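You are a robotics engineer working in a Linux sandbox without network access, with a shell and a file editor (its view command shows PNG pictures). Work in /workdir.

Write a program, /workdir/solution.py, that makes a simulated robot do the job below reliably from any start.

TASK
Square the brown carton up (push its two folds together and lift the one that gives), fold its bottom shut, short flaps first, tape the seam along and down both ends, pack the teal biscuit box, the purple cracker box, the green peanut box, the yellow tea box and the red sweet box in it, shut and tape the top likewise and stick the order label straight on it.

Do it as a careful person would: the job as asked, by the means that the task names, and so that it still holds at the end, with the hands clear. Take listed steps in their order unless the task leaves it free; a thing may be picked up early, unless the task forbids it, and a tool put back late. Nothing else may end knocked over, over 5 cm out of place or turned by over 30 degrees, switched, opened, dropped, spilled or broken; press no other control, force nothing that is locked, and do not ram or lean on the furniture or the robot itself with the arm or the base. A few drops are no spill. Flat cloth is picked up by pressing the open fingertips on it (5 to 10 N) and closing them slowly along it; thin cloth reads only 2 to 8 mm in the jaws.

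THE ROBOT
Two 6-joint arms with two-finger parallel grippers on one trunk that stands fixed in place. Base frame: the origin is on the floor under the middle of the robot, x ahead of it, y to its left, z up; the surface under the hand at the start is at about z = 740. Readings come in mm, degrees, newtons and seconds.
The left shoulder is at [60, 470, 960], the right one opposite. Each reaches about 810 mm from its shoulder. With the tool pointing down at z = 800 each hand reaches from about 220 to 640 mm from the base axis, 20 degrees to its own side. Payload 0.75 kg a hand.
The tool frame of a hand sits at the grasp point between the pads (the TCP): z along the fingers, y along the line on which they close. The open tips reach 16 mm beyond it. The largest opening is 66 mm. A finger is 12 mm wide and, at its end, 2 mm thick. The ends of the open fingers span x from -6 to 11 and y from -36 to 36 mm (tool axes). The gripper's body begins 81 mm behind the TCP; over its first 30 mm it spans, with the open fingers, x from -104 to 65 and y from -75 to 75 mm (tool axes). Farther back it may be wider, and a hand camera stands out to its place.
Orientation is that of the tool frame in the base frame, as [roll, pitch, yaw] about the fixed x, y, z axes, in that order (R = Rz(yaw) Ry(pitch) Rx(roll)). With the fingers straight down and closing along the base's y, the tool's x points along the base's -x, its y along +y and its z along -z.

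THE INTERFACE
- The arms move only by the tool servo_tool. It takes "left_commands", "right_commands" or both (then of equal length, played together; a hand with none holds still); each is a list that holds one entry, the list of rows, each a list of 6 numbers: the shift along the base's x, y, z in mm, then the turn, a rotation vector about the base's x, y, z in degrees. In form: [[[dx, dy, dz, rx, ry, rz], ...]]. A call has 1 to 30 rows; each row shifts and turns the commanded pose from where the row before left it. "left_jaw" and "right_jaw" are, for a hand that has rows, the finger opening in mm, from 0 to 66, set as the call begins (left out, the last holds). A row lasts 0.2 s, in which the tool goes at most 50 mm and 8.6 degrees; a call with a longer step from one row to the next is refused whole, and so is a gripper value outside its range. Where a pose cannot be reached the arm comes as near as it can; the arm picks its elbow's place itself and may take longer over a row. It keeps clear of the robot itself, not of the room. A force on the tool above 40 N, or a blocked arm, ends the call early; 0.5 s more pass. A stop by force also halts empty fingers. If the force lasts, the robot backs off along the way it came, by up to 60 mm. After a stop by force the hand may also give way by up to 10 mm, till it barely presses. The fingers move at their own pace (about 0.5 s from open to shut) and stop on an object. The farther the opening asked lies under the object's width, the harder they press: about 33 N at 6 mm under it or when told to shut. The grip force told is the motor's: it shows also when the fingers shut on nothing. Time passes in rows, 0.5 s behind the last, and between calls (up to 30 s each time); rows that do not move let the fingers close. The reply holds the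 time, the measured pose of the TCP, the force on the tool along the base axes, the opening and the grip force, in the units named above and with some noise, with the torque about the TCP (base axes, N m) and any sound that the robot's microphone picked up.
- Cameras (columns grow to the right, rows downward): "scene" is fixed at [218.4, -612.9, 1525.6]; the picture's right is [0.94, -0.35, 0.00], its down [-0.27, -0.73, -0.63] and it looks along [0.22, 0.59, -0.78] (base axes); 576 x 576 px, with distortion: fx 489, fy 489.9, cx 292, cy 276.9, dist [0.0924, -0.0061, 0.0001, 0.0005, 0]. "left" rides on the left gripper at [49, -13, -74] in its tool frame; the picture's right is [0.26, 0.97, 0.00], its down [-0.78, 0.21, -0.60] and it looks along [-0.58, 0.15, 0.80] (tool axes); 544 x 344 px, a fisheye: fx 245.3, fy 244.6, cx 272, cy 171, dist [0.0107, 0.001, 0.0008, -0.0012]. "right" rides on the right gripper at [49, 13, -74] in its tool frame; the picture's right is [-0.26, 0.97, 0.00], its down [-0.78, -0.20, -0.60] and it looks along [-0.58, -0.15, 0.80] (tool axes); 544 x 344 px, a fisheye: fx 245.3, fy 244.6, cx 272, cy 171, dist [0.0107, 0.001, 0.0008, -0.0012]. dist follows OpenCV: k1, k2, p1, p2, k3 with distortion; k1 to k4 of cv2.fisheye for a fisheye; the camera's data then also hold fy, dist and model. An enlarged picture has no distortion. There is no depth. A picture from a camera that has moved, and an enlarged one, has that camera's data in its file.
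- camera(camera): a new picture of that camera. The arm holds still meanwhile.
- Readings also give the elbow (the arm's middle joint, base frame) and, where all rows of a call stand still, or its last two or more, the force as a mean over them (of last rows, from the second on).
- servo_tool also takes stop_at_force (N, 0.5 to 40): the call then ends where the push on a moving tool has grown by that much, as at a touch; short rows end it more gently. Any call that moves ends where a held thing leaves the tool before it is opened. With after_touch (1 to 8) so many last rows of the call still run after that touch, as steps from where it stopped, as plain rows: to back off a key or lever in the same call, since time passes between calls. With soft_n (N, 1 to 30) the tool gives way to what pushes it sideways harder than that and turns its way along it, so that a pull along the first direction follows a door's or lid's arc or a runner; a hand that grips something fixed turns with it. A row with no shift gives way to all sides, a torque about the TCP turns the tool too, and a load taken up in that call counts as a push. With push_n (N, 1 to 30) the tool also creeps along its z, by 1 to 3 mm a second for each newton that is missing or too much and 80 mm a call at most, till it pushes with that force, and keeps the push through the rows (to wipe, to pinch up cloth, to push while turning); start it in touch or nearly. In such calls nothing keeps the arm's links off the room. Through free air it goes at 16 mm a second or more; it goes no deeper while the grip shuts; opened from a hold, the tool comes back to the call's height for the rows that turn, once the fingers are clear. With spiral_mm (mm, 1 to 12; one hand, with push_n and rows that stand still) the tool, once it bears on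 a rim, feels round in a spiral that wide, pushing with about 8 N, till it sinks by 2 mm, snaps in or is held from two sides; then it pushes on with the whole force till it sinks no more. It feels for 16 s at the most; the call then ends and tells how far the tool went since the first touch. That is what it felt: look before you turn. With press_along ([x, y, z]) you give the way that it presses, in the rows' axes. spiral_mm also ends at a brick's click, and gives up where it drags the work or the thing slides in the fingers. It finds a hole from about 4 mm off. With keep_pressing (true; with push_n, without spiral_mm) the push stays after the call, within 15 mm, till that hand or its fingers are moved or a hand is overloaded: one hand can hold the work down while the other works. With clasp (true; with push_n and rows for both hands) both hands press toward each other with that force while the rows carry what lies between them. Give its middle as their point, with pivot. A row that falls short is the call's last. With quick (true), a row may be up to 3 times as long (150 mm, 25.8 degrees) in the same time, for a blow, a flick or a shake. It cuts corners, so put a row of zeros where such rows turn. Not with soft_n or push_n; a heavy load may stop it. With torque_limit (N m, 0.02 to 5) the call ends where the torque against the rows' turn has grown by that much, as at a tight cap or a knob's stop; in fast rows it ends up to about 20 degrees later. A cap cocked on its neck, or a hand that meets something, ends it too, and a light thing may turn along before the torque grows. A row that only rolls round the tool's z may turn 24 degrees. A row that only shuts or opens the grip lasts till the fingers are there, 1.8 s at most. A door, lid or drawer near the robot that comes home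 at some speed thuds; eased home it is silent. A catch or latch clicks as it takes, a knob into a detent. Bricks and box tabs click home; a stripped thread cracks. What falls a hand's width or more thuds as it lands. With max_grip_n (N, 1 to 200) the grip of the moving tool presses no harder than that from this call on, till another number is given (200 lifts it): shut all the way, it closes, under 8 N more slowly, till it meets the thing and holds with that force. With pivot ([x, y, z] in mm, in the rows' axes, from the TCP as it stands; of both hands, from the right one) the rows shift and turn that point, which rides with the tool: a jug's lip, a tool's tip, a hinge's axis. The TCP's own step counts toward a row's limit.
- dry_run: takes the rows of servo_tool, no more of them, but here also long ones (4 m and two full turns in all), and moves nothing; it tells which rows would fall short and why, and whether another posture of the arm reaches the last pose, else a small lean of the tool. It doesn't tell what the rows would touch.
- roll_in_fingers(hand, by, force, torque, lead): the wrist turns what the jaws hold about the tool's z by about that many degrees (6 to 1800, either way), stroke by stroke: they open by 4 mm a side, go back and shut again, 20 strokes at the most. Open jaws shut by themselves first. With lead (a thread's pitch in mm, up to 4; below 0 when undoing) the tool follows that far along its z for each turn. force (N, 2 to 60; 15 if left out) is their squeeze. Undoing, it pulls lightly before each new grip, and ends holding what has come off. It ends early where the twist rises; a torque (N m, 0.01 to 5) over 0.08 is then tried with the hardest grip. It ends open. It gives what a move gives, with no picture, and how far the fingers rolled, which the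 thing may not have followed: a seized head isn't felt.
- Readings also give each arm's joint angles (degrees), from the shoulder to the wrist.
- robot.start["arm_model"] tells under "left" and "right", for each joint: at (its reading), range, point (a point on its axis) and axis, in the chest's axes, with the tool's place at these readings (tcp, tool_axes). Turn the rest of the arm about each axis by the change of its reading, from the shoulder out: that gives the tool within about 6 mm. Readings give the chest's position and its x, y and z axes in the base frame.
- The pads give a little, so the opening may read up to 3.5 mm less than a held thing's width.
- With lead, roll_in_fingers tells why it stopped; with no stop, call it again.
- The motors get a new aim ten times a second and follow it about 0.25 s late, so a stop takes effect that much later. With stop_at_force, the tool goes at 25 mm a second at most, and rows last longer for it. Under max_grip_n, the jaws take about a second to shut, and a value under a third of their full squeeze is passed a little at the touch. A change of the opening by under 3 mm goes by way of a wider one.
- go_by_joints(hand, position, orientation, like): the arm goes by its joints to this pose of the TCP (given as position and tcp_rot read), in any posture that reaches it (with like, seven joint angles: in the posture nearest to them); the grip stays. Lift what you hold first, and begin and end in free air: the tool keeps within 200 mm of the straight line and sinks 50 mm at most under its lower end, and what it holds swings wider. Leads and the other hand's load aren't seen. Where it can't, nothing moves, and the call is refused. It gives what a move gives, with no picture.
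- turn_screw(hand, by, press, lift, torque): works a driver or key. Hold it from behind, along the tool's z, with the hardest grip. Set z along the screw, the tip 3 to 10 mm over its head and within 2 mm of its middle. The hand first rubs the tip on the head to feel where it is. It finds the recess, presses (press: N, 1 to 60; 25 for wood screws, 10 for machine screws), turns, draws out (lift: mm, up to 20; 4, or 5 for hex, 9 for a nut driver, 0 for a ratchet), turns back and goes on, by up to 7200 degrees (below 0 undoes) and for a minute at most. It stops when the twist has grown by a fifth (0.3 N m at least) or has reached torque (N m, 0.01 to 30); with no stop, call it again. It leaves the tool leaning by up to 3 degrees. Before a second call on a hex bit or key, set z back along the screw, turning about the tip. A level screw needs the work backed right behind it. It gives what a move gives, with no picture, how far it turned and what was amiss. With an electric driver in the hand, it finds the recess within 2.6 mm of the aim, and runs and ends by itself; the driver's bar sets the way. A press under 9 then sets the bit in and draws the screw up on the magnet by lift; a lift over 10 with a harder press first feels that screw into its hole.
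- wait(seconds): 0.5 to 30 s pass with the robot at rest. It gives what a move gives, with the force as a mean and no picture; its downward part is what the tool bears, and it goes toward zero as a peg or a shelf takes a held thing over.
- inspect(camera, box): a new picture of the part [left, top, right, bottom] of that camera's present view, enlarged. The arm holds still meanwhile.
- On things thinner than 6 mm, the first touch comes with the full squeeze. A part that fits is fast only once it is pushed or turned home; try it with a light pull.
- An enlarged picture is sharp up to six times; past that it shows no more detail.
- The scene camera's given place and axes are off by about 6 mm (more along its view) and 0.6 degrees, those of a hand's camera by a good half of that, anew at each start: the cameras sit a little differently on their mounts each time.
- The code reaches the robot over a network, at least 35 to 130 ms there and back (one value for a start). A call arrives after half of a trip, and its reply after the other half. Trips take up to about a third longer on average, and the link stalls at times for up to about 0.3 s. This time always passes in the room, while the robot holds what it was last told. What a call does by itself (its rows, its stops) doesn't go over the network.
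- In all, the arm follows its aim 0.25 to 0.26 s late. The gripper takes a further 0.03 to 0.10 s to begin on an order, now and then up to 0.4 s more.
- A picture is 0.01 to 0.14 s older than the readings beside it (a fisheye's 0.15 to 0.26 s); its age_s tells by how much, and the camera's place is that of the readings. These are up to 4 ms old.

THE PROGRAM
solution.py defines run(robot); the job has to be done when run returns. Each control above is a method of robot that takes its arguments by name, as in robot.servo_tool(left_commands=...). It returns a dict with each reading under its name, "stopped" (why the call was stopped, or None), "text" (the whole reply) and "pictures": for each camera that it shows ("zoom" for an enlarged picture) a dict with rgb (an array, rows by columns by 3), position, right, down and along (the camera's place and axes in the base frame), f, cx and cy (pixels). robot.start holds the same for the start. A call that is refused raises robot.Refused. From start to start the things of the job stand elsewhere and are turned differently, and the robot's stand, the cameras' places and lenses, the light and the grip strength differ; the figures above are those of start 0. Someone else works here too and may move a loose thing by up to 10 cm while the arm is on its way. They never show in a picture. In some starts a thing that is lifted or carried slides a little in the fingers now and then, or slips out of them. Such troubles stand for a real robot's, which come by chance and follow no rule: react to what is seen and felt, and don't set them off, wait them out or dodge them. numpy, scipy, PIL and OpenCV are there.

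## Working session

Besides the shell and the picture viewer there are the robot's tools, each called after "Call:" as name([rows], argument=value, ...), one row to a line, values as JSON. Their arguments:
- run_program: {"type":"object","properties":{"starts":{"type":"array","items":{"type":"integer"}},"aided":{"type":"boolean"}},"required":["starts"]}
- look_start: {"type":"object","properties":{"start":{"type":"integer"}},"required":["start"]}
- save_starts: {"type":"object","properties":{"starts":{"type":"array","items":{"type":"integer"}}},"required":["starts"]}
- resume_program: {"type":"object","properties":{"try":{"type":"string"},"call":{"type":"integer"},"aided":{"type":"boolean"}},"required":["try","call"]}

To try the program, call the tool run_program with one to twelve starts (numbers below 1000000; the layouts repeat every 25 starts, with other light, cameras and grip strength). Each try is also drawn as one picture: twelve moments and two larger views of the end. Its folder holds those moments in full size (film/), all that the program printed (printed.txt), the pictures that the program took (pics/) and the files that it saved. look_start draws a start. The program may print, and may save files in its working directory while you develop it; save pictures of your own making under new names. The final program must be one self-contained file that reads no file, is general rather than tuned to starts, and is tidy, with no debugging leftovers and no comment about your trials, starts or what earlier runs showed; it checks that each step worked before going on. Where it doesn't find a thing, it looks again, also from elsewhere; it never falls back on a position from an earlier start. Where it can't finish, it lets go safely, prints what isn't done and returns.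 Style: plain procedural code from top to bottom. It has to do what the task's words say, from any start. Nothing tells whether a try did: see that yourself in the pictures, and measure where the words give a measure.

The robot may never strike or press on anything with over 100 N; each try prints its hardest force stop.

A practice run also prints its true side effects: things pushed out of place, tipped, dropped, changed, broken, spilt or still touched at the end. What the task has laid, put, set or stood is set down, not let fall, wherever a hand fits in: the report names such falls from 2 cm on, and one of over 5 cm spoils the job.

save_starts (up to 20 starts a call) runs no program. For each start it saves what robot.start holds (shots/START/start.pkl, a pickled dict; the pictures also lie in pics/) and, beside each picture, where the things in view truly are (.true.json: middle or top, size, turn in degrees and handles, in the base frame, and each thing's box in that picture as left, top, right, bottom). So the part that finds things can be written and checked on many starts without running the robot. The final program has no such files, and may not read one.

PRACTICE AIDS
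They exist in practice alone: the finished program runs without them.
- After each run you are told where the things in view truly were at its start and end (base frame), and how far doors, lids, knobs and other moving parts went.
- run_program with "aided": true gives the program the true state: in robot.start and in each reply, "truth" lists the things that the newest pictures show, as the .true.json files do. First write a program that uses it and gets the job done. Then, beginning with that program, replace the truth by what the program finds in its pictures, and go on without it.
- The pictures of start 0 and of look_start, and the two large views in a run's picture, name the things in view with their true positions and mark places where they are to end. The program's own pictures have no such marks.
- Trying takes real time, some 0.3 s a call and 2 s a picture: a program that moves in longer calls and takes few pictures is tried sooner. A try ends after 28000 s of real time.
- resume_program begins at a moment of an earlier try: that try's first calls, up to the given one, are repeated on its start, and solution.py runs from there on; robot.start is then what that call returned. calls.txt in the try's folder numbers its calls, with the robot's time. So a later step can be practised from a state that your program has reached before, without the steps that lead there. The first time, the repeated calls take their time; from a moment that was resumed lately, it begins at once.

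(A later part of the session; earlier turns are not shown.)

Call:
run_program(starts=[225,226,227,228,229,230,231,232,233,236,248,249])

```text
start 225: the program ran to its end; ended at 919 s after 503 calls; force stops 0; side effects: red sweet box was let fall 3 cm into its place; picture: runs/086_start225/film.png
truly, at the start (base frame, mm): brown carton middle [395.0, -79.0, 742.0], turned -96.0 degrees; teal biscuit box middle [352.0, 155.0, 758.0], turned 19.0 degrees; brown carton inside top [345.0, -74.0, 818.0], turned -96.0 degrees; purple cracker box middle [529.0, 162.0, 760.0], turned 99.0 degrees; green peanut box middle [664.0, 102.0, 757.0], turned 141.0 degrees; yellow tea box middle [649.0, -109.0, 761.0], turned 5.0 degrees; red sweet box middle [580.0, -25.0, 753.0], turned 99.0 degrees; order label middle [644.0, -261.0, 815.0], turned -85.0 degrees; brown carton back bottom flap middle [285.0, -218.0, 751.0], turned to 0.0 degrees (shut 90.0, open 0.0); brown carton back wall middle [378.0, -228.0, 751.0], turned to 178.0 degrees (shut 90.0, open 0.0); brown carton front bottom flap middle [301.0, -69.0, 742.0], turned to 0.0 degrees (shut 90.0, open 0.0); brown carton right bottom flap middle [285.0, -254.0, 744.0], turned to -0.0 degrees (shut 90.0, open 0.0); brown carton left wall middle [398.0, -45.0, 748.0], turned to 2.0 degrees (shut 90.0, open 0.0); brown carton left bottom flap middle [309.0, -35.0, 748.0], turned to 0.0 degrees (shut 90.0, open 0.0); brown carton right wall middle [374.0, -264.0, 744.0], turned to 2.0 degrees (shut 90.0, open 0.0); brown carton back top flap middle [472.0, -239.0, 751.0], turned to 0.0 degrees (shut 90.0, open 0.0)
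truly, at the end (base frame, mm): brown carton middle [455.0, -160.0, 797.0], turned -53.0 degrees; teal biscuit box middle [450.0, -274.0, 765.0], turned -141.0 degrees; purple cracker box middle [384.0, -181.0, 767.0], turned 34.0 degrees; green peanut box middle [674.0, 12.0, 757.0], turned 137.0 degrees; yellow tea box middle [365.0, -131.0, 768.0], turned 34.0 degrees; red sweet box middle [434.0, -213.0, 759.0], turned 37.0 degrees; order label middle [644.0, -261.0, 815.0], turned -85.0 degrees; brown carton back top flap middle [337.0, -258.0, 891.0], turned to 0.7 degrees (shut 90.0, open 0.0); brown carton left top flap middle [328.0, -121.0, 887.0], turned to -0.0 degrees (shut 90.0, open 0.0); brown carton back wall middle [337.0, -259.0, 797.0], turned to 92.4 degrees (shut 90.0, open 0.0); brown carton right top flap middle [464.0, -298.0, 887.0], turned to -0.0 degrees (shut 90.0, open 0.0); brown carton left wall middle [328.0, -121.0, 797.0], turned to 87.6 degrees (shut 90.0, open 0.0); brown carton front top flap middle [454.0, -161.0, 891.0], turned to 1.4 degrees (shut 90.0, open 0.0); brown carton right wall middle [464.0, -298.0, 797.0], turned to 87.6 degrees (shut 90.0, open 0.0); brown carton front bottom flap middle [425.0, -184.0, 742.0], turned to 90.2 degrees (shut 90.0, open 0.0)
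truly, parts that move: brown carton back bottom flap turns from 90 (shut) to 0 (open) degrees: 0 at the start, -11.7 to 90.4 on the way, 90.2 at the end; brown carton back wall turns from 90 (shut) to 0 (open) degrees: 178 at the start, 45 to 178 on the way, 92.4 at the end; brown carton front bottom flap turns from 90 (shut) to 0 (open) degrees: 0 at the start, 0 to 90.4 on the way, 90.2 at the end; brown carton right bottom flap turns from 90 (shut) to 0 (open) degrees: -0 at the start, -0 to 153.2 on the way, 89.9 at the end; brown carton left wall turns from 90 (shut) to 0 (open) degrees: 2 at the start, 2 to 92.5 on the way, 87.6 at the end; brown carton left bottom flap turns from 90 (shut) to 0 (open) degrees: 0 at the start, 0 to 155.8 on the way, 89.9 at the end; brown carton right wall turns from 90 (shut) to 0 (open) degrees: 2 at the start, 2 to 135 on the way, 87.6 at the end; brown carton back top flap turns from 90 (shut) to 0 (open) degrees: 0 at the start, -1.1 to 5.7 on the way, 0.7 at the end
Trying again: the fingers missed the green box.
Trying again: the left hand cannot get at the green box.
Trying again: there is no good place for the carton.
Trying again: the left hand cannot get at the green box.
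Trying again: there is no good place for the carton.
Trying again: the left hand cannot get at the green box.
Stopped: there is no good place for the carton. Not done: packing the boxes, shutting and taping its top, labelling it.

start 226: the program ran to its end; ended at 1135 s after 655 calls; force stops 5, the hardest at 48 N; side effects: none; picture: runs/086_start226/film.png
truly, at the start (base frame, mm): brown carton middle [420.0, -211.0, 742.0], turned -95.0 degrees; teal biscuit box middle [369.0, -20.0, 758.0], turned 25.0 degrees; brown carton inside top [371.0, -207.0, 818.0], turned -95.0 degrees; purple cracker box middle [334.0, 86.0, 760.0], turned 175.0 degrees; green peanut box middle [510.0, -49.0, 757.0], turned 5.0 degrees; yellow tea box middle [657.0, -172.0, 761.0], turned 141.0 degrees; red sweet box middle [533.0, 33.0, 753.0], turned 83.0 degrees; order label middle [638.0, -373.0, 815.0], turned -99.0 degrees; brown carton left bottom flap middle [334.0, -168.0, 748.0], turned to 0.0 degrees (shut 90.0, open 0.0); brown carton back wall middle [406.0, -361.0, 751.0], turned to 178.0 degrees (shut 90.0, open 0.0); brown carton left wall middle [423.0, -176.0, 748.0], turned to 2.0 degrees (shut 90.0, open 0.0); brown carton back top flap middle [499.0, -369.0, 751.0], turned to 0.0 degrees (shut 90.0, open 0.0); brown carton back bottom flap middle [313.0, -352.0, 751.0], turned to 0.0 degrees (shut 90.0, open 0.0); red tape gun middle [443.0, -558.0, 769.0], turned 7.0 degrees; brown carton front bottom flap middle [327.0, -202.0, 742.0], turned to 0.0 degrees (shut 90.0, open 0.0); brown carton left top flap middle [513.0, -185.0, 748.0], turned to 0.0 degrees (shut 90.0, open 0.0)
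truly, at the end (base frame, mm): brown carton middle [623.0, -107.0, 742.0], turned 27.0 degrees; teal biscuit box middle [449.0, 35.0, 758.0], turned 46.0 degrees; purple cracker box middle [334.0, 86.0, 760.0], turned 175.0 degrees; green peanut box middle [555.0, 55.0, 757.0], turned 29.0 degrees; yellow tea box middle [693.0, -182.0, 761.0], turned 114.0 degrees; red sweet box middle [524.0, 110.0, 753.0], turned 94.0 degrees; order label middle [638.0, -373.0, 815.0], turned -99.0 degrees; red tape gun middle [446.0, -555.0, 769.0], turned 6.0 degrees; brown carton left wall middle [525.0, -157.0, 819.0], turned to 88.3 degrees (shut 90.0, open 0.0)
truly, parts that move: brown carton left bottom flap turns from 90 (shut) to 0 (open) degrees: 0 at the start, 0 to 157.3 on the way, 90 at the end; brown carton back wall turns from 90 (shut) to 0 (open) degrees: 178 at the start, 45 to 178 on the way, 91.7 at the end; brown carton left wall turns from 90 (shut) to 0 (open) degrees: 2 at the start, 2 to 135 on the way, 88.3 at the end; brown carton back top flap turns from 90 (shut) to 0 (open) degrees: 0 at the start, -1.3 to 27.7 on the way, 22.7 at the end; brown carton back bottom flap turns from 90 (shut) to 0 (open) degrees: 0 at the start, -7.7 to 90.5 on the way, 89.3 at the end; brown carton front bottom flap turns from 90 (shut) to 0 (open) degrees: 0 at the start, 0 to 90.5 on the way, 89.9 at the end; brown carton left top flap turns from 90 (shut) to 0 (open) degrees: 0 at the start, -5.7 to 13.4 on the way, -1.4 at the end; brown carton front top flap turns from 90 (shut) to 0 (open) degrees: 0 at the start, -20.8 to 7.4 on the way, 1.7 at the end
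Trying again: the right arm was stopped: stopped in row 2 (right hand): the force on the tool passed its limit at 48 N (the readings are from after the stop); the commanded pose is now the measured one.
Trying again: the right arm was stopped: stopped in row 11 (right hand): the force on the tool passed its limit at 40 N (the readings are from after the stop); the commanded pose is now the measured one.
Trying again: the teal box is not where it was.
Trying again: the right arm was stopped: stopped in row 2 (right hand): the force on the tool passed its limit at 40 N (the readings are from after the stop); the commanded pose is now the measured one.
Trying again: the right arm was stopped: stopped in row 3 (right hand): the force on the tool passed its limit at 43 N (the readings are from after the stop); the commanded pose is now the measured one.
Trying again: the fingers missed the teal box.
Trying again: the fingers missed the teal box.
Trying again: the fingers missed the teal box.
Trying again: the carton is not where it was.
Trying again: the carton was not found.
Trying again: the carton was not found.
Trying again: the carton was not found.
Trying again: the carton was not found.
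Stopped: there is no good place for the carton. Not done: packing the boxes, shutting and taping its top, labelling it.

start 227: the program ran to its end; ended at 1131 s after 648 calls; force stops 0; side effects: green peanut box was let fall 2 cm into its place; picture: runs/086_start227/film.png
truly, at the start (base frame, mm): brown carton middle [434.0, 50.0, 742.0], turned -90.0 degrees; teal biscuit box middle [359.0, 225.0, 758.0], turned 2.0 degrees; brown carton inside top [384.0, 50.0, 818.0], turned -90.0 degrees; purple cracker box middle [319.0, 326.0, 760.0], turned 175.0 degrees; green peanut box middle [509.0, 253.0, 757.0], turned -135.0 degrees; yellow tea box middle [667.0, 123.0, 761.0], turned 96.0 degrees; red sweet box middle [606.0, 313.0, 753.0], turned -93.0 degrees; order label middle [649.0, -145.0, 815.0], turned -90.0 degrees; brown carton back bottom flap middle [340.0, -100.0, 751.0], turned to 0.0 degrees (shut 90.0, open 0.0); brown carton back wall middle [434.0, -100.0, 751.0], turned to 178.0 degrees (shut 90.0, open 0.0); brown carton right bottom flap middle [344.0, -135.0, 744.0], turned to -0.0 degrees (shut 90.0, open 0.0); brown carton front bottom flap middle [340.0, 50.0, 742.0], turned to 0.0 degrees (shut 90.0, open 0.0); brown carton right wall middle [434.0, -135.0, 744.0], turned to 2.0 degrees (shut 90.0, open 0.0); brown carton left bottom flap middle [344.0, 85.0, 748.0], turned to 0.0 degrees (shut 90.0, open 0.0); brown carton left wall middle [434.0, 85.0, 748.0], turned to 2.0 degrees (shut 90.0, open 0.0); brown carton back top flap middle [528.0, -100.0, 751.0], turned to 0.0 degrees (shut 90.0, open 0.0)
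truly, at the end (base frame, mm): brown carton middle [490.0, 44.0, 797.0], turned -80.0 degrees; order label middle [384.0, 25.0, 855.0], turned 11.0 degrees; blue towel middle [386.0, -545.0, 767.0], its own corners [[467.0, -512.0, 768.0], [392.0, -566.0, 752.0], [437.0, -632.0, 756.0], [357.0, -468.0, 748.0]], 21% lying open; white tray middle [389.0, -540.0, 754.0], turned -90.0 degrees; red tape gun middle [479.0, -320.0, 769.0], turned 2.0 degrees; brown carton right top flap middle [428.0, -45.0, 848.0], turned to 91.5 degrees (shut 90.0, open 0.0); brown carton right wall middle [435.0, -82.0, 797.0], turned to 88.6 degrees (shut 90.0, open 0.0); brown carton left wall middle [394.0, 138.0, 797.0], turned to 88.6 degrees (shut 90.0, open 0.0); brown carton left top flap middle [402.0, 101.0, 847.0], turned to 92.9 degrees (shut 90.0, open 0.0); brown carton back top flap middle [377.0, 19.0, 853.0], turned to 90.4 degrees (shut 90.0, open 0.0); brown carton back wall middle [340.0, 12.0, 797.0], turned to 91.4 degrees (shut 90.0, open 0.0)
truly, parts that move: brown carton back bottom flap turns from 90 (shut) to 0 (open) degrees: 0 at the start, -6.4 to 90.7 on the way, 90 at the end; brown carton back wall turns from 90 (shut) to 0 (open) degrees: 178 at the start, 45 to 178 on the way, 91.4 at the end; brown carton right bottom flap turns from 90 (shut) to 0 (open) degrees: -0 at the start, -0 to 157.3 on the way, 89.7 at the end; brown carton front bottom flap turns from 90 (shut) to 0 (open) degrees: 0 at the start, 0 to 90.5 on the way, 90 at the end; brown carton right wall turns from 90 (shut) to 0 (open) degrees: 2 at the start, 2 to 135 on the way, 88.6 at the end; brown carton left bottom flap turns from 90 (shut) to 0 (open) degrees: 0 at the start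, 0 to 157.4 on the way, 89.7 at the end; brown carton left wall turns from 90 (shut) to 0 (open) degrees: 2 at the start, 2 to 93.3 on the way, 88.6 at the end; brown carton back top flap turns from 90 (shut) to 0 (open) degrees: 0 at the start, -1.7 to 90.5 on the way, 90.4 at the end

start 228: the program ran to its end; ended at 1171 s after 699 calls; force stops 0; side effects: none; picture: runs/086_start228/film.png
truly, at the start (base frame, mm): brown carton middle [450.0, -241.0, 742.0], turned -113.0 degrees; teal biscuit box middle [356.0, -28.0, 758.0], turned 18.0 degrees; brown carton inside top [405.0, -222.0, 818.0], turned -113.0 degrees; purple cracker box middle [362.0, 61.0, 760.0], turned -8.0 degrees; green peanut box middle [672.0, -112.0, 757.0], turned -117.0 degrees; yellow tea box middle [564.0, -43.0, 761.0], turned -19.0 degrees; red sweet box middle [552.0, 37.0, 753.0], turned 2.0 degrees; order label middle [630.0, -308.0, 815.0], turned -77.0 degrees; brown carton back bottom flap middle [305.0, -342.0, 751.0], turned to 0.0 degrees (shut 90.0, open 0.0); brown carton back wall middle [392.0, -379.0, 751.0], turned to 178.0 degrees (shut 90.0, open 0.0); brown carton left bottom flap middle [381.0, -174.0, 748.0], turned to 0.0 degrees (shut 90.0, open 0.0); brown carton front bottom flap middle [364.0, -204.0, 742.0], turned to 0.0 degrees (shut 90.0, open 0.0); brown carton back top flap middle [478.0, -416.0, 751.0], turned to 0.0 degrees (shut 90.0, open 0.0); brown carton left wall middle [464.0, -209.0, 748.0], turned to 2.0 degrees (shut 90.0, open 0.0); brown carton front top flap middle [537.0, -278.0, 742.0], turned to 0.0 degrees (shut 90.0, open 0.0); brown carton left top flap middle [547.0, -244.0, 748.0], turned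 to 0.0 degrees (shut 90.0, open 0.0)
truly, at the end (base frame, mm): brown carton middle [483.0, -74.0, 797.0], turned -62.0 degrees; brown carton inside top [415.0, -111.0, 748.0], turned -62.0 degrees; order label middle [389.0, -133.0, 855.0], turned 29.0 degrees; blue towel middle [385.0, -795.0, 767.0], its own corners [[467.0, -762.0, 768.0], [392.0, -816.0, 752.0], [437.0, -882.0, 756.0], [357.0, -718.0, 748.0]], 21% lying open; white tray middle [389.0, -790.0, 754.0], turned -90.0 degrees; red tape gun middle [556.0, -586.0, 769.0], turned -3.0 degrees; brown carton right top flap middle [450.0, -179.0, 849.0], turned to 90.3 degrees (shut 90.0, open 0.0); brown carton back top flap middle [384.0, -135.0, 853.0], turned to 90.2 degrees (shut 90.0, open 0.0); brown carton back wall middle [351.0, -153.0, 797.0], turned to 92.6 degrees (shut 90.0, open 0.0); brown carton right wall middle [470.0, -212.0, 797.0], turned to 87.4 degrees (shut 90.0, open 0.0)
truly, parts that move: brown carton back bottom flap turns from 90 (shut) to 0 (open) degrees: 0 at the start, -2.2 to 90.4 on the way, 90 at the end; brown carton back wall turns from 90 (shut) to 0 (open) degrees: 178 at the start, 45 to 178 on the way, 92.6 at the end; brown carton left bottom flap turns from 90 (shut) to 0 (open) degrees: 0 at the start, 0 to 151.9 on the way, 89.7 at the end; brown carton front bottom flap turns from 90 (shut) to 0 (open) degrees: 0 at the start, 0 to 90.4 on the way, 90 at the end; brown carton back top flap turns from 90 (shut) to 0 (open) degrees: 0 at the start, -1.5 to 90.4 on the way, 90.2 at the end; brown carton left wall turns from 90 (shut) to 0 (open) degrees: 2 at the start, 2 to 91.7 on the way, 87.4 at the end; brown carton front top flap turns from 90 (shut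) to 0 (open) degrees: 0 at the start, 0 to 90.4 on the way, 90.2 at the end; brown carton left top flap turns from 90 (shut) to 0 (open) degrees: 0 at the start, 0 to 144 on the way, 89.9 at the end
Trying again: the right hand cannot get at the green box.
Trying again: the robot refused: it found no way there; nothing moved.

start 229: the program ran to its end; ended at 1186 s after 669 calls; force stops 0; side effects: green peanut box was let fall 2 cm into its place; picture: runs/086_start229/film.png
truly, at the start (base frame, mm): brown carton middle [434.0, 100.0, 742.0], turned -90.0 degrees; teal biscuit box middle [359.0, 275.0, 758.0], turned 2.0 degrees; brown carton inside top [384.0, 100.0, 818.0], turned -90.0 degrees; purple cracker box middle [364.0, 355.0, 760.0], turned -2.0 degrees; green peanut box middle [639.0, 344.0, 757.0], turned -152.0 degrees; yellow tea box middle [481.0, 369.0, 761.0], turned -87.0 degrees; red sweet box middle [689.0, 211.0, 753.0], turned 157.0 degrees; order label middle [649.0, -95.0, 815.0], turned -90.0 degrees; brown carton back bottom flap middle [340.0, -50.0, 751.0], turned to 0.0 degrees (shut 90.0, open 0.0); brown carton back wall middle [434.0, -50.0, 751.0], turned to 178.0 degrees (shut 90.0, open 0.0); brown carton front bottom flap middle [340.0, 100.0, 742.0], turned to 0.0 degrees (shut 90.0, open 0.0); brown carton left bottom flap middle [344.0, 135.0, 748.0], turned to 0.0 degrees (shut 90.0, open 0.0); brown carton left wall middle [434.0, 135.0, 748.0], turned to 2.0 degrees (shut 90.0, open 0.0); brown carton back top flap middle [528.0, -50.0, 751.0], turned to 0.0 degrees (shut 90.0, open 0.0); brown carton left top flap middle [524.0, 135.0, 748.0], turned to 0.0 degrees (shut 90.0,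 open 0.0); brown carton front top flap middle [528.0, 100.0, 742.0], turned to 0.0 degrees (shut 90.0, open 0.0)
truly, at the end (base frame, mm): brown carton middle [499.0, 98.0, 797.0], turned -81.0 degrees; order label middle [392.0, 79.0, 855.0], turned 9.0 degrees; blue towel middle [385.0, -495.0, 767.0], its own corners [[467.0, -462.0, 768.0], [392.0, -516.0, 752.0], [437.0, -582.0, 756.0], [357.0, -418.0, 748.0]], 21% lying open; white tray middle [389.0, -490.0, 754.0], turned -90.0 degrees; brown carton left top flap middle [413.0, 156.0, 848.0], turned to 92.4 degrees (shut 90.0, open 0.0); brown carton left wall middle [405.0, 193.0, 797.0], turned to 87.6 degrees (shut 90.0, open 0.0); brown carton back top flap middle [386.0, 74.0, 853.0], turned to 90.3 degrees (shut 90.0, open 0.0); brown carton back wall middle [348.0, 67.0, 797.0], turned to 92.4 degrees (shut 90.0, open 0.0); brown carton left bottom flap middle [413.0, 156.0, 745.0], turned to 89.7 degrees (shut 90.0, open 0.0); brown carton front top flap middle [461.0, 92.0, 853.0], turned to 90.3 degrees (shut 90.0, open 0.0); yellow collar middle [547.0, -413.0, 762.0], turned 90.0 degrees; red tape gun middle [472.0, -267.0, 769.0], turned 1.0 degrees; red ticket holder middle [572.0, -468.0, 766.0], turned 180.0 degrees; silver stem middle [600.0, -412.0, 796.0], turned 90.0 degrees; brown carton back bottom flap middle [386.0, 74.0, 742.0], turned to 90.0 degrees (shut 90.0, open 0.0); silver foot middle [564.0, -555.0, 761.0], turned 90.0 degrees
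truly, parts that move: brown carton back bottom flap turns from 90 (shut) to 0 (open) degrees: 0 at the start, -6.7 to 90.5 on the way, 90 at the end; brown carton back wall turns from 90 (shut) to 0 (open) degrees: 178 at the start, 45 to 178 on the way, 92.4 at the end; brown carton front bottom flap turns from 90 (shut) to 0 (open) degrees: 0 at the start, 0 to 90.5 on the way, 90 at the end; brown carton left bottom flap turns from 90 (shut) to 0 (open) degrees: 0 at the start, 0 to 158.9 on the way, 89.7 at the end; brown carton left wall turns from 90 (shut) to 0 (open) degrees: 2 at the start, 2 to 93.3 on the way, 87.6 at the end; brown carton back top flap turns from 90 (shut) to 0 (open) degrees: 0 at the start, -0.8 to 90.4 on the way, 90.3 at the end; brown carton left top flap turns from 90 (shut) to 0 (open) degrees: 0 at the start, 0 to 152.9 on the way, 92.4 at the end; brown carton front top flap turns from 90 (shut) to 0 (open) degrees: 0 at the start, 0 to 90.4 on the way, 90.3 at the end

start 230: the program ran to its end; ended at 1466 s after 872 calls; force stops 0; side effects: green peanut box was let fall 2 cm into its place; red sweet box was let fall 3 cm into its place; picture: runs/086_start230/film.png
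truly, at the start (base frame, mm): brown carton middle [396.0, -32.0, 742.0], turned -100.0 degrees; teal biscuit box middle [389.0, 160.0, 758.0], turned 6.0 degrees; brown carton inside top [347.0, -23.0, 818.0], turned -100.0 degrees; purple cracker box middle [345.0, 254.0, 760.0], turned 7.0 degrees; green peanut box middle [648.0, 77.0, 757.0], turned -133.0 degrees; yellow tea box middle [648.0, 249.0, 761.0], turned -89.0 degrees; red sweet box middle [528.0, 206.0, 753.0], turned 63.0 degrees; order label middle [629.0, -179.0, 815.0], turned -106.0 degrees; brown carton left bottom flap middle [313.0, 18.0, 748.0], turned to 0.0 degrees (shut 90.0, open 0.0); brown carton back bottom flap middle [277.0, -163.0, 751.0], turned to 0.0 degrees (shut 90.0, open 0.0); brown carton left wall middle [402.0, 3.0, 748.0], turned to 2.0 degrees (shut 90.0, open 0.0); brown carton front bottom flap middle [303.0, -16.0, 742.0], turned to 0.0 degrees (shut 90.0, open 0.0); brown carton right bottom flap middle [275.0, -198.0, 744.0], turned to -0.0 degrees (shut 90.0, open 0.0); brown carton back wall middle [369.0, -180.0, 751.0], turned to 178.0 degrees (shut 90.0, open 0.0); brown carton left top flap middle [491.0, -13.0, 748.0], turned to 0.0 degrees (shut 90.0, open 0.0); brown carton right wall middle [363.0, -214.0, 744.0], turned to 2.0 degrees (shut 90.0, open 0.0)
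truly, at the end (base frame, mm): brown carton middle [494.0, 66.0, 797.0], turned -91.0 degrees; brown carton inside top [417.0, 67.0, 748.0], turned -91.0 degrees; order label middle [378.0, 69.0, 855.0], turned -1.0 degrees; blue towel middle [386.0, -595.0, 767.0], its own corners [[467.0, -562.0, 768.0], [392.0, -616.0, 752.0], [437.0, -682.0, 756.0], [357.0, -518.0, 748.0]], 21% lying open; white tray middle [389.0, -590.0, 754.0], turned -90.0 degrees; brown carton left wall middle [418.0, 176.0, 797.0], turned to 87.8 degrees (shut 90.0, open 0.0); brown carton left top flap middle [419.0, 137.0, 849.0], turned to 90.3 degrees (shut 90.0, open 0.0)
truly, parts that move: brown carton left bottom flap turns from 90 (shut) to 0 (open) degrees: 0 at the start, 0 to 154.3 on the way, 89.7 at the end; brown carton back bottom flap turns from 90 (shut) to 0 (open) degrees: 0 at the start, -9.4 to 90.4 on the way, 90 at the end; brown carton left wall turns from 90 (shut) to 0 (open) degrees: 2 at the start, 2 to 91.4 on the way, 87.8 at the end; brown carton front bottom flap turns from 90 (shut) to 0 (open) degrees: 0 at the start, 0 to 90.3 on the way, 90 at the end; brown carton right bottom flap turns from 90 (shut) to 0 (open) degrees: -0 at the start, -0 to 152.8 on the way, 89.7 at the end; brown carton back wall turns from 90 (shut) to 0 (open) degrees: 178 at the start, 45 to 178 on the way, 92.2 at the end; brown carton left top flap turns from 90 (shut) to 0 (open) degrees: 0 at the start, 0 to 149.5 on the way, 90.3 at the end; brown carton right wall turns from 90 (shut) to 0 (open) degrees: 2 at the start, 2 to 135 on the way, 87.8 at the end
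Trying again: the left hand cannot get at the yellow box.
Taping again: the tape tore.
Taping again: the tape tore.

start 231: the program ran to its end; ended at 1478 s after 812 calls; force stops 0; side effects: none; picture: runs/086_start231/film.png
truly, at the start (base frame, mm): teal biscuit box middle [393.0, 70.0, 758.0], turned -13.0 degrees; brown carton inside top [377.0, -101.0, 818.0], turned -110.0 degrees; purple cracker box middle [328.0, 170.0, 760.0], turned 4.0 degrees; green peanut box middle [627.0, -53.0, 757.0], turned 126.0 degrees; yellow tea box middle [592.0, 155.0, 761.0], turned -180.0 degrees; red sweet box middle [543.0, 64.0, 753.0], turned -89.0 degrees; order label middle [630.0, -317.0, 815.0], turned -87.0 degrees; brown carton back wall middle [374.0, -259.0, 751.0], turned to 178.0 degrees (shut 90.0, open 0.0); brown carton back bottom flap middle [285.0, -227.0, 751.0], turned to 0.0 degrees (shut 90.0, open 0.0); brown carton right wall middle [362.0, -292.0, 744.0], turned to 2.0 degrees (shut 90.0, open 0.0); brown carton right bottom flap middle [277.0, -262.0, 744.0], turned to -0.0 degrees (shut 90.0, open 0.0); brown carton back top flap middle [462.0, -291.0, 751.0], turned to 0.0 degrees (shut 90.0, open 0.0); brown carton front bottom flap middle [336.0, -86.0, 742.0], turned to 0.0 degrees (shut 90.0, open 0.0); brown carton right top flap middle [446.0, -322.0, 744.0], turned to -0.0 degrees (shut 90.0, open 0.0); brown carton left wall middle [436.0, -85.0, 748.0], turned to 2.0 degrees (shut 90.0, open 0.0); brown carton left bottom flap middle [351.0, -55.0, 748.0], turned to 0.0 degrees (shut 90.0, open 0.0)
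truly, at the end (base frame, mm): brown carton middle [447.0, -17.0, 797.0], turned -32.0 degrees; green peanut box middle [400.0, -63.0, 810.0], turned -119.0 degrees; order label middle [630.0, -317.0, 815.0], turned -87.0 degrees; brown carton back top flap middle [387.0, -125.0, 876.0], turned to 53.3 degrees (shut 90.0, open 0.0); brown carton back wall middle [370.0, -151.0, 797.0], turned to 92.5 degrees (shut 90.0, open 0.0); brown carton left top flap middle [347.0, -44.0, 847.0], turned to 92.9 degrees (shut 90.0, open 0.0); brown carton left wall middle [314.0, -25.0, 797.0], turned to 87.5 degrees (shut 90.0, open 0.0); brown carton right top flap middle [470.0, -125.0, 849.0], turned to 90.4 degrees (shut 90.0, open 0.0); brown carton front top flap middle [430.0, -43.0, 876.0], turned to 53.3 degrees (shut 90.0, open 0.0); brown carton back bottom flap middle [391.0, -118.0, 742.0], turned to 90.0 degrees (shut 90.0, open 0.0); brown carton left bottom flap middle [347.0, -44.0, 745.0], turned to 89.7 degrees (shut 90.0, open 0.0)
truly, parts that move: brown carton back wall turns from 90 (shut) to 0 (open) degrees: 178 at the start, 45 to 178 on the way, 92.5 at the end; brown carton back bottom flap turns from 90 (shut) to 0 (open) degrees: 0 at the start, -8.3 to 90.4 on the way, 90 at the end; brown carton right wall turns from 90 (shut) to 0 (open) degrees: 2 at the start, 2 to 135 on the way, 87.5 at the end; brown carton right bottom flap turns from 90 (shut) to 0 (open) degrees: -0 at the start, -0 to 154.6 on the way, 89.7 at the end; brown carton back top flap turns from 90 (shut) to 0 (open) degrees: 0 at the start, -7.3 to 90.4 on the way, 53.3 at the end; brown carton front bottom flap turns from 90 (shut) to 0 (open) degrees: 0 at the start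, -1.5 to 90.4 on the way, 90 at the end; brown carton right top flap turns from 90 (shut) to 0 (open) degrees: -0 at the start, -1.5 to 149.5 on the way, 90.4 at the end; brown carton left wall turns from 90 (shut) to 0 (open) degrees: 2 at the start, 2 to 94 on the way, 87.5 at the end
Trying again: the fingers did not get astride a short flap.
Trying again: the fingers did not get astride a short flap.
Trying again: the fingers did not get astride a short flap.
Trying again: the right arm was stopped: stopped in row 11 (right hand): the held thing left the tool; the commanded pose is now the measured one.
Trying again: the right hand cannot get at the gun.
Trying again: the gun is not where it was.
Trying again: the right hand cannot get at the gun.
Trying again: the right hand cannot get at the gun.
Trying again: the right hand cannot get at the gun.
Trying again: the right hand cannot get at the gun.
Trying again: the right hand cannot get at the gun.
Trying again: there is no good place for the carton.
Trying again: there is no good place for the carton.
Trying again: there is no good place for the carton.
Trying again: there is no good place for the carton.
Trying again: there is no good place for the carton.
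Trying again: there is no good place for the carton.
Trying again: there is no good place for the carton.
Trying again: there is no good place for the carton.
Stopped: there is no good place for the carton. Not done: shutting and taping its top, labelling it.

start 232: the program ran to its end; ended at 1139 s after 669 calls; force stops 0; side effects: none; picture: runs/086_start232/film.png
truly, at the start (base frame, mm): brown carton middle [413.0, -13.0, 742.0], turned -86.0 degrees; teal biscuit box middle [335.0, 173.0, 758.0], turned -3.0 degrees; brown carton inside top [363.0, -16.0, 818.0], turned -86.0 degrees; purple cracker box middle [362.0, 276.0, 760.0], turned -2.0 degrees; green peanut box middle [498.0, 191.0, 757.0], turned 152.0 degrees; yellow tea box middle [671.0, 127.0, 761.0], turned 123.0 degrees; red sweet box middle [596.0, 271.0, 753.0], turned -180.0 degrees; order label middle [622.0, -222.0, 815.0], turned -89.0 degrees; brown carton back bottom flap middle [329.0, -168.0, 751.0], turned to 0.0 degrees (shut 90.0, open 0.0); brown carton front bottom flap middle [319.0, -19.0, 742.0], turned to 0.0 degrees (shut 90.0, open 0.0); brown carton left bottom flap middle [321.0, 17.0, 748.0], turned to 0.0 degrees (shut 90.0, open 0.0); brown carton back wall middle [422.0, -162.0, 751.0], turned to 178.0 degrees (shut 90.0, open 0.0); brown carton left top flap middle [500.0, 28.0, 748.0], turned to 0.0 degrees (shut 90.0, open 0.0); brown carton left wall middle [411.0, 22.0, 748.0], turned to 2.0 degrees (shut 90.0, open 0.0); brown carton front top flap middle [506.0, -7.0, 742.0], turned to 0.0 degrees (shut 90.0, open 0.0); brown carton back top flap middle [516.0, -156.0, 751.0], turned to 0.0 degrees (shut 90.0, open 0.0)
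truly, at the end (base frame, mm): brown carton middle [484.0, 63.0, 797.0], turned -62.0 degrees; order label middle [386.0, 14.0, 855.0], turned 29.0 degrees; blue towel middle [386.0, -595.0, 767.0], its own corners [[467.0, -562.0, 768.0], [392.0, -616.0, 752.0], [437.0, -682.0, 756.0], [357.0, -518.0, 748.0]], 21% lying open; white tray middle [389.0, -590.0, 754.0], turned -90.0 degrees; red tape gun middle [515.0, -398.0, 769.0], turned -3.0 degrees; yellow collar middle [547.0, -513.0, 762.0], turned 90.0 degrees; brown carton left wall middle [365.0, 122.0, 797.0], turned to 87.6 degrees (shut 90.0, open 0.0); brown carton left top flap middle [384.0, 89.0, 849.0], turned to 89.9 degrees (shut 90.0, open 0.0); silver stem middle [600.0, -512.0, 796.0], turned 90.0 degrees; red ticket holder middle [572.0, -568.0, 766.0], turned -180.0 degrees
truly, parts that move: brown carton back bottom flap turns from 90 (shut) to 0 (open) degrees: 0 at the start, -14.2 to 90.4 on the way, 90 at the end; brown carton front bottom flap turns from 90 (shut) to 0 (open) degrees: 0 at the start, 0 to 90.4 on the way, 90 at the end; brown carton left bottom flap turns from 90 (shut) to 0 (open) degrees: 0 at the start, 0 to 156.4 on the way, 89.7 at the end; brown carton back wall turns from 90 (shut) to 0 (open) degrees: 178 at the start, 45 to 178 on the way, 92.4 at the end; brown carton left top flap turns from 90 (shut) to 0 (open) degrees: 0 at the start, 0 to 144 on the way, 89.9 at the end; brown carton left wall turns from 90 (shut) to 0 (open) degrees: 2 at the start, 2 to 93.9 on the way, 87.6 at the end; brown carton front top flap turns from 90 (shut) to 0 (open) degrees: 0 at the start, 0 to 90.4 on the way, 90.2 at the end; brown carton back top flap turns from 90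 (shut) to 0 (open) degrees: 0 at the start, -1.2 to 90.4 on the way, 90.2 at the end

start 233: the program ran to its end; ended at 1158 s after 675 calls; force stops 0; side effects: none; picture: runs/086_start233/film.png
truly, at the start (base frame, mm): brown carton middle [347.0, 13.0, 742.0], turned -80.0 degrees; teal biscuit box middle [464.0, 193.0, 758.0], turned -24.0 degrees; brown carton inside top [298.0, 5.0, 818.0], turned -80.0 degrees; purple cracker box middle [323.0, 226.0, 760.0], turned -56.0 degrees; green peanut box middle [581.0, 68.0, 757.0], turned -159.0 degrees; yellow tea box middle [635.0, 245.0, 761.0], turned 123.0 degrees; red sweet box middle [586.0, -61.0, 753.0], turned -78.0 degrees; order label middle [637.0, -191.0, 815.0], turned -85.0 degrees; brown carton back wall middle [372.0, -135.0, 751.0], turned to 178.0 degrees (shut 90.0, open 0.0); brown carton back top flap middle [464.0, -120.0, 751.0], turned to 0.0 degrees (shut 90.0, open 0.0); brown carton back bottom flap middle [279.0, -151.0, 751.0], turned to 0.0 degrees (shut 90.0, open 0.0); brown carton front top flap middle [440.0, 28.0, 742.0], turned to 0.0 degrees (shut 90.0, open 0.0); brown carton left wall middle [341.0, 47.0, 748.0], turned to 2.0 degrees (shut 90.0, open 0.0); brown carton front bottom flap middle [255.0, -3.0, 742.0], turned to 0.0 degrees (shut 90.0, open 0.0); brown carton left top flap middle [430.0, 62.0, 748.0], turned to 0.0 degrees (shut 90.0, open 0.0); brown carton left bottom flap middle [253.0, 33.0, 748.0], turned to 0.0 degrees (shut 90.0, open 0.0)
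truly, at the end (base frame, mm): brown carton middle [488.0, -5.0, 797.0], turned -71.0 degrees; order label middle [386.0, -46.0, 855.0], turned 19.0 degrees; blue towel middle [385.0, -595.0, 767.0], its own corners [[467.0, -562.0, 768.0], [392.0, -616.0, 752.0], [437.0, -682.0, 756.0], [357.0, -518.0, 748.0]], 21% lying open; white tray middle [389.0, -590.0, 754.0], turned -90.0 degrees; yellow collar middle [547.0, -513.0, 762.0], turned 90.0 degrees; red tape gun middle [533.0, -383.0, 769.0], turned 13.0 degrees; silver stem middle [600.0, -512.0, 796.0], turned 90.0 degrees; red ticket holder middle [572.0, -568.0, 766.0], turned 180.0 degrees; brown carton right top flap middle [440.0, -102.0, 849.0], turned to 90.2 degrees (shut 90.0, open 0.0); brown carton right wall middle [453.0, -138.0, 797.0], turned to 88.4 degrees (shut 90.0, open 0.0)
truly, parts that move: brown carton back wall turns from 90 (shut) to 0 (open) degrees: 178 at the start, 45 to 178 on the way, 91.6 at the end; brown carton back top flap turns from 90 (shut) to 0 (open) degrees: 0 at the start, -0.6 to 90.3 on the way, 90.2 at the end; brown carton back bottom flap turns from 90 (shut) to 0 (open) degrees: 0 at the start, -6.3 to 90.4 on the way, 90 at the end; brown carton front top flap turns from 90 (shut) to 0 (open) degrees: 0 at the start, 0 to 90.4 on the way, 90.2 at the end; brown carton left wall turns from 90 (shut) to 0 (open) degrees: 2 at the start, 2 to 135 on the way, 88.4 at the end; brown carton front bottom flap turns from 90 (shut) to 0 (open) degrees: 0 at the start, 0 to 90.4 on the way, 90 at the end; brown carton left top flap turns from 90 (shut) to 0 (open) degrees: 0 at the start, 0 to 141.3 on the way, 89.9 at the end; brown carton left bottom flap turns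 from 90 (shut) to 0 (open) degrees: 0 at the start, 0 to 156.1 on the way, 89.7 at the end
Trying again: the fingers missed the teal box.

start 236: the program ran to its end; ended at 1215 s after 712 calls; force stops 0; side effects: none; picture: runs/086_start236/film.png
truly, at the start (base frame, mm): brown carton middle [348.0, -157.0, 742.0], turned -73.0 degrees; teal biscuit box middle [579.0, 73.0, 758.0], turned 140.0 degrees; brown carton inside top [301.0, -171.0, 818.0], turned -73.0 degrees; purple cracker box middle [319.0, 37.0, 760.0], turned 12.0 degrees; green peanut box middle [425.0, 104.0, 757.0], turned 97.0 degrees; yellow tea box middle [612.0, -44.0, 761.0], turned -84.0 degrees; red sweet box middle [576.0, -175.0, 753.0], turned -95.0 degrees; order label middle [585.0, -325.0, 815.0], turned -91.0 degrees; brown carton left top flap middle [424.0, -97.0, 748.0], turned to 0.0 degrees (shut 90.0, open 0.0); brown carton left wall middle [338.0, -123.0, 748.0], turned to 2.0 degrees (shut 90.0, open 0.0); brown carton back bottom flap middle [302.0, -328.0, 751.0], turned to 0.0 degrees (shut 90.0, open 0.0); brown carton back wall middle [391.0, -300.0, 751.0], turned to 178.0 degrees (shut 90.0, open 0.0); brown carton right bottom flap middle [316.0, -360.0, 744.0], turned to -0.0 degrees (shut 90.0, open 0.0); brown carton front top flap middle [438.0, -130.0, 742.0], turned to 0.0 degrees (shut 90.0, open 0.0); brown carton right wall middle [402.0, -334.0, 744.0], turned to 2.0 degrees (shut 90.0, open 0.0); brown carton front bottom flap middle [258.0, -184.0, 742.0], turned to 0.0 degrees (shut 90.0, open 0.0)
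truly, at the end (base frame, mm): brown carton middle [467.0, -82.0, 797.0], turned -50.0 degrees; order label middle [386.0, -153.0, 855.0], turned 40.0 degrees; brown carton back top flap middle [382.0, -161.0, 853.0], turned to 90.3 degrees (shut 90.0, open 0.0); brown carton back wall middle [353.0, -185.0, 797.0], turned to 92.6 degrees (shut 90.0, open 0.0); brown carton right top flap middle [456.0, -191.0, 848.0], turned to 92.3 degrees (shut 90.0, open 0.0); brown carton left top flap middle [364.0, -76.0, 849.0], turned to 90.6 degrees (shut 90.0, open 0.0); brown carton front top flap middle [438.0, -106.0, 853.0], turned to 90.2 degrees (shut 90.0, open 0.0); brown carton back bottom flap middle [382.0, -161.0, 742.0], turned to 90.0 degrees (shut 90.0, open 0.0); brown carton right wall middle [481.0, -220.0, 797.0], turned to 87.4 degrees (shut 90.0, open 0.0); brown carton left wall middle [338.0, -47.0, 797.0], turned to 87.4 degrees (shut 90.0, open 0.0); red tape gun middle [429.0, -516.0, 769.0], turned 15.0 degrees; brown carton left bottom flap middle [364.0, -76.0, 745.0], turned to 89.7 degrees (shut 90.0, open 0.0)
truly, parts that move: brown carton left top flap turns from 90 (shut) to 0 (open) degrees: 0 at the start, 0 to 149.5 on the way, 90.6 at the end; brown carton left wall turns from 90 (shut) to 0 (open) degrees: 2 at the start, 2 to 92.7 on the way, 87.4 at the end; brown carton back bottom flap turns from 90 (shut) to 0 (open) degrees: 0 at the start, -3.2 to 90.4 on the way, 90 at the end; brown carton back wall turns from 90 (shut) to 0 (open) degrees: 178 at the start, 45 to 178 on the way, 92.6 at the end; brown carton right bottom flap turns from 90 (shut) to 0 (open) degrees: -0 at the start, -0 to 154.3 on the way, 89.7 at the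 end; brown carton front top flap turns from 90 (shut) to 0 (open) degrees: 0 at the start, 0 to 90.4 on the way, 90.2 at the end; brown carton right wall turns from 90 (shut) to 0 (open) degrees: 2 at the start, 2 to 135 on the way, 87.4 at the end; brown carton front bottom flap turns from 90 (shut) to 0 (open) degrees: 0 at the start, -0.7 to 90.3 on the way, 90 at the end

start 248: the program ran to its end; ended at 1205 s after 729 calls; force stops 0; side effects: none; picture: runs/086_start248/film.png
truly, at the start (base frame, mm): teal biscuit box middle [359.0, 75.0, 758.0], turned 2.0 degrees; brown carton inside top [384.0, -100.0, 818.0], turned -90.0 degrees; purple cracker box middle [364.0, 155.0, 760.0], turned -2.0 degrees; green peanut box middle [628.0, -102.0, 757.0], turned 165.0 degrees; yellow tea box middle [481.0, 104.0, 761.0], turned 106.0 degrees; red sweet box middle [574.0, 81.0, 753.0], turned 153.0 degrees; order label middle [649.0, -295.0, 815.0], turned -90.0 degrees; brown carton back bottom flap middle [340.0, -250.0, 751.0], turned to 0.0 degrees (shut 90.0, open 0.0); brown carton front bottom flap middle [340.0, -100.0, 742.0], turned to 0.0 degrees (shut 90.0, open 0.0); brown carton left bottom flap middle [344.0, -65.0, 748.0], turned to 0.0 degrees (shut 90.0, open 0.0); brown carton right bottom flap middle [344.0, -285.0, 744.0], turned to -0.0 degrees (shut 90.0, open 0.0); brown carton back wall middle [434.0, -250.0, 751.0], turned to 178.0 degrees (shut 90.0, open 0.0); brown carton left wall middle [434.0, -65.0, 748.0], turned to 2.0 degrees (shut 90.0, open 0.0); brown carton right wall middle [434.0, -285.0, 744.0], turned to 2.0 degrees (shut 90.0, open 0.0); brown carton back top flap middle [528.0,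 -250.0, 751.0], turned to 0.0 degrees (shut 90.0, open 0.0); brown carton left top flap middle [524.0, -65.0, 748.0], turned to 0.0 degrees (shut 90.0, open 0.0)
truly, at the end (base frame, mm): brown carton middle [491.0, -85.0, 797.0], turned -72.0 degrees; brown carton inside top [418.0, -109.0, 748.0], turned -72.0 degrees; order label middle [389.0, -125.0, 855.0], turned 17.0 degrees; brown carton back top flap middle [383.0, -125.0, 853.0], turned to 90.2 degrees (shut 90.0, open 0.0); brown carton right top flap middle [441.0, -181.0, 849.0], turned to 90.3 degrees (shut 90.0, open 0.0); brown carton back wall middle [346.0, -137.0, 797.0], turned to 91.7 degrees (shut 90.0, open 0.0); brown carton right wall middle [453.0, -217.0, 797.0], turned to 88.3 degrees (shut 90.0, open 0.0); brown carton front top flap middle [455.0, -97.0, 853.0], turned to 90.2 degrees (shut 90.0, open 0.0); brown carton left top flap middle [397.0, -41.0, 849.0], turned to 89.9 degrees (shut 90.0, open 0.0); red tape gun middle [479.0, -469.0, 769.0], turned 5.0 degrees; brown carton left wall middle [384.0, -5.0, 797.0], turned to 88.3 degrees (shut 90.0, open 0.0)
truly, parts that move: brown carton back bottom flap turns from 90 (shut) to 0 (open) degrees: 0 at the start, -7.4 to 90.4 on the way, 90 at the end; brown carton front bottom flap turns from 90 (shut) to 0 (open) degrees: 0 at the start, 0 to 90.3 on the way, 90 at the end; brown carton left bottom flap turns from 90 (shut) to 0 (open) degrees: 0 at the start, 0 to 150.9 on the way, 89.7 at the end; brown carton right bottom flap turns from 90 (shut) to 0 (open) degrees: -0 at the start, -0 to 154.6 on the way, 89.7 at the end; brown carton back wall turns from 90 (shut) to 0 (open) degrees: 178 at the start, 45 to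 178 on the way, 91.7 at the end; brown carton left wall turns from 90 (shut) to 0 (open) degrees: 2 at the start, 2 to 93.5 on the way, 88.3 at the end; brown carton right wall turns from 90 (shut) to 0 (open) degrees: 2 at the start, 2 to 135 on the way, 88.3 at the end; brown carton back top flap turns from 90 (shut) to 0 (open) degrees: 0 at the start, -1.4 to 90.3 on the way, 90.2 at the end
Trying again: the right hand cannot get at the teal box.

start 249: the program ran to its end; ended at 1237 s after 679 calls; force stops 0; side effects: none; picture: runs/086_start249/film.png
truly, at the start (base frame, mm): brown carton middle [364.0, -19.0, 742.0], turned -70.0 degrees; teal biscuit box middle [341.0, 154.0, 758.0], turned 7.0 degrees; brown carton inside top [317.0, -36.0, 818.0], turned -70.0 degrees; purple cracker box middle [356.0, 260.0, 760.0], turned -9.0 degrees; green peanut box middle [518.0, 176.0, 757.0], turned 12.0 degrees; yellow tea box middle [475.0, 263.0, 761.0], turned -90.0 degrees; red sweet box middle [567.0, 47.0, 753.0], turned 31.0 degrees; order label middle [634.0, -106.0, 815.0], turned -97.0 degrees; brown carton back bottom flap middle [326.0, -192.0, 751.0], turned to 0.0 degrees (shut 90.0, open 0.0); brown carton back wall middle [414.0, -160.0, 751.0], turned to 178.0 degrees (shut 90.0, open 0.0); brown carton front bottom flap middle [276.0, -51.0, 742.0], turned to 0.0 degrees (shut 90.0, open 0.0); brown carton left bottom flap middle [267.0, -16.0, 748.0], turned to 0.0 degrees (shut 90.0, open 0.0); brown carton left wall middle [352.0, 14.0, 748.0], turned to 2.0 degrees (shut 90.0, open 0.0); brown carton back top flap middle [503.0, -129.0, 751.0], turned to 0.0 degrees (shut 90.0, open 0.0); brown carton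 front top flap middle [452.0, 12.0, 742.0], turned to 0.0 degrees (shut 90.0, open 0.0); brown carton left top flap middle [437.0, 44.0, 748.0], turned to 0.0 degrees (shut 90.0, open 0.0)
truly, at the end (base frame, mm): brown carton middle [490.0, 108.0, 797.0], turned -90.0 degrees; brown carton inside top [413.0, 107.0, 748.0], turned -90.0 degrees; order label middle [384.0, 105.0, 855.0], turned 1.0 degrees; blue towel middle [385.0, -595.0, 767.0], its own corners [[467.0, -562.0, 768.0], [392.0, -616.0, 752.0], [437.0, -682.0, 756.0], [357.0, -518.0, 748.0]], 21% lying open; white tray middle [389.0, -590.0, 754.0], turned -90.0 degrees; red tape gun middle [465.0, -364.0, 769.0], turned 17.0 degrees; yellow collar middle [547.0, -513.0, 762.0], turned 90.0 degrees; brown carton left wall middle [413.0, 217.0, 797.0], turned to 88.3 degrees (shut 90.0, open 0.0); brown carton left top flap middle [414.0, 179.0, 849.0], turned to 90.0 degrees (shut 90.0, open 0.0); silver stem middle [600.0, -512.0, 796.0], turned 90.0 degrees; red ticket holder middle [572.0, -568.0, 766.0], turned 180.0 degrees
truly, parts that move: brown carton back bottom flap turns from 90 (shut) to 0 (open) degrees: 0 at the start, -8.9 to 90.4 on the way, 90 at the end; brown carton back wall turns from 90 (shut) to 0 (open) degrees: 178 at the start, 45 to 178 on the way, 91.7 at the end; brown carton front bottom flap turns from 90 (shut) to 0 (open) degrees: 0 at the start, -1.6 to 90.4 on the way, 90 at the end; brown carton left bottom flap turns from 90 (shut) to 0 (open) degrees: 0 at the start, -0.3 to 154.5 on the way, 89.7 at the end; brown carton left wall turns from 90 (shut) to 0 (open) degrees: 2 at the start, 2 to 93.1 on the way, 88.3 at the end; brown carton back top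 flap turns from 90 (shut) to 0 (open) degrees: 0 at the start, -1 to 90.4 on the way, 90.3 at the end; brown carton front top flap turns from 90 (shut) to 0 (open) degrees: 0 at the start, 0 to 90.4 on the way, 90.2 at the end; brown carton left top flap turns from 90 (shut) to 0 (open) degrees: 0 at the start, 0 to 141.4 on the way, 90 at the end
```

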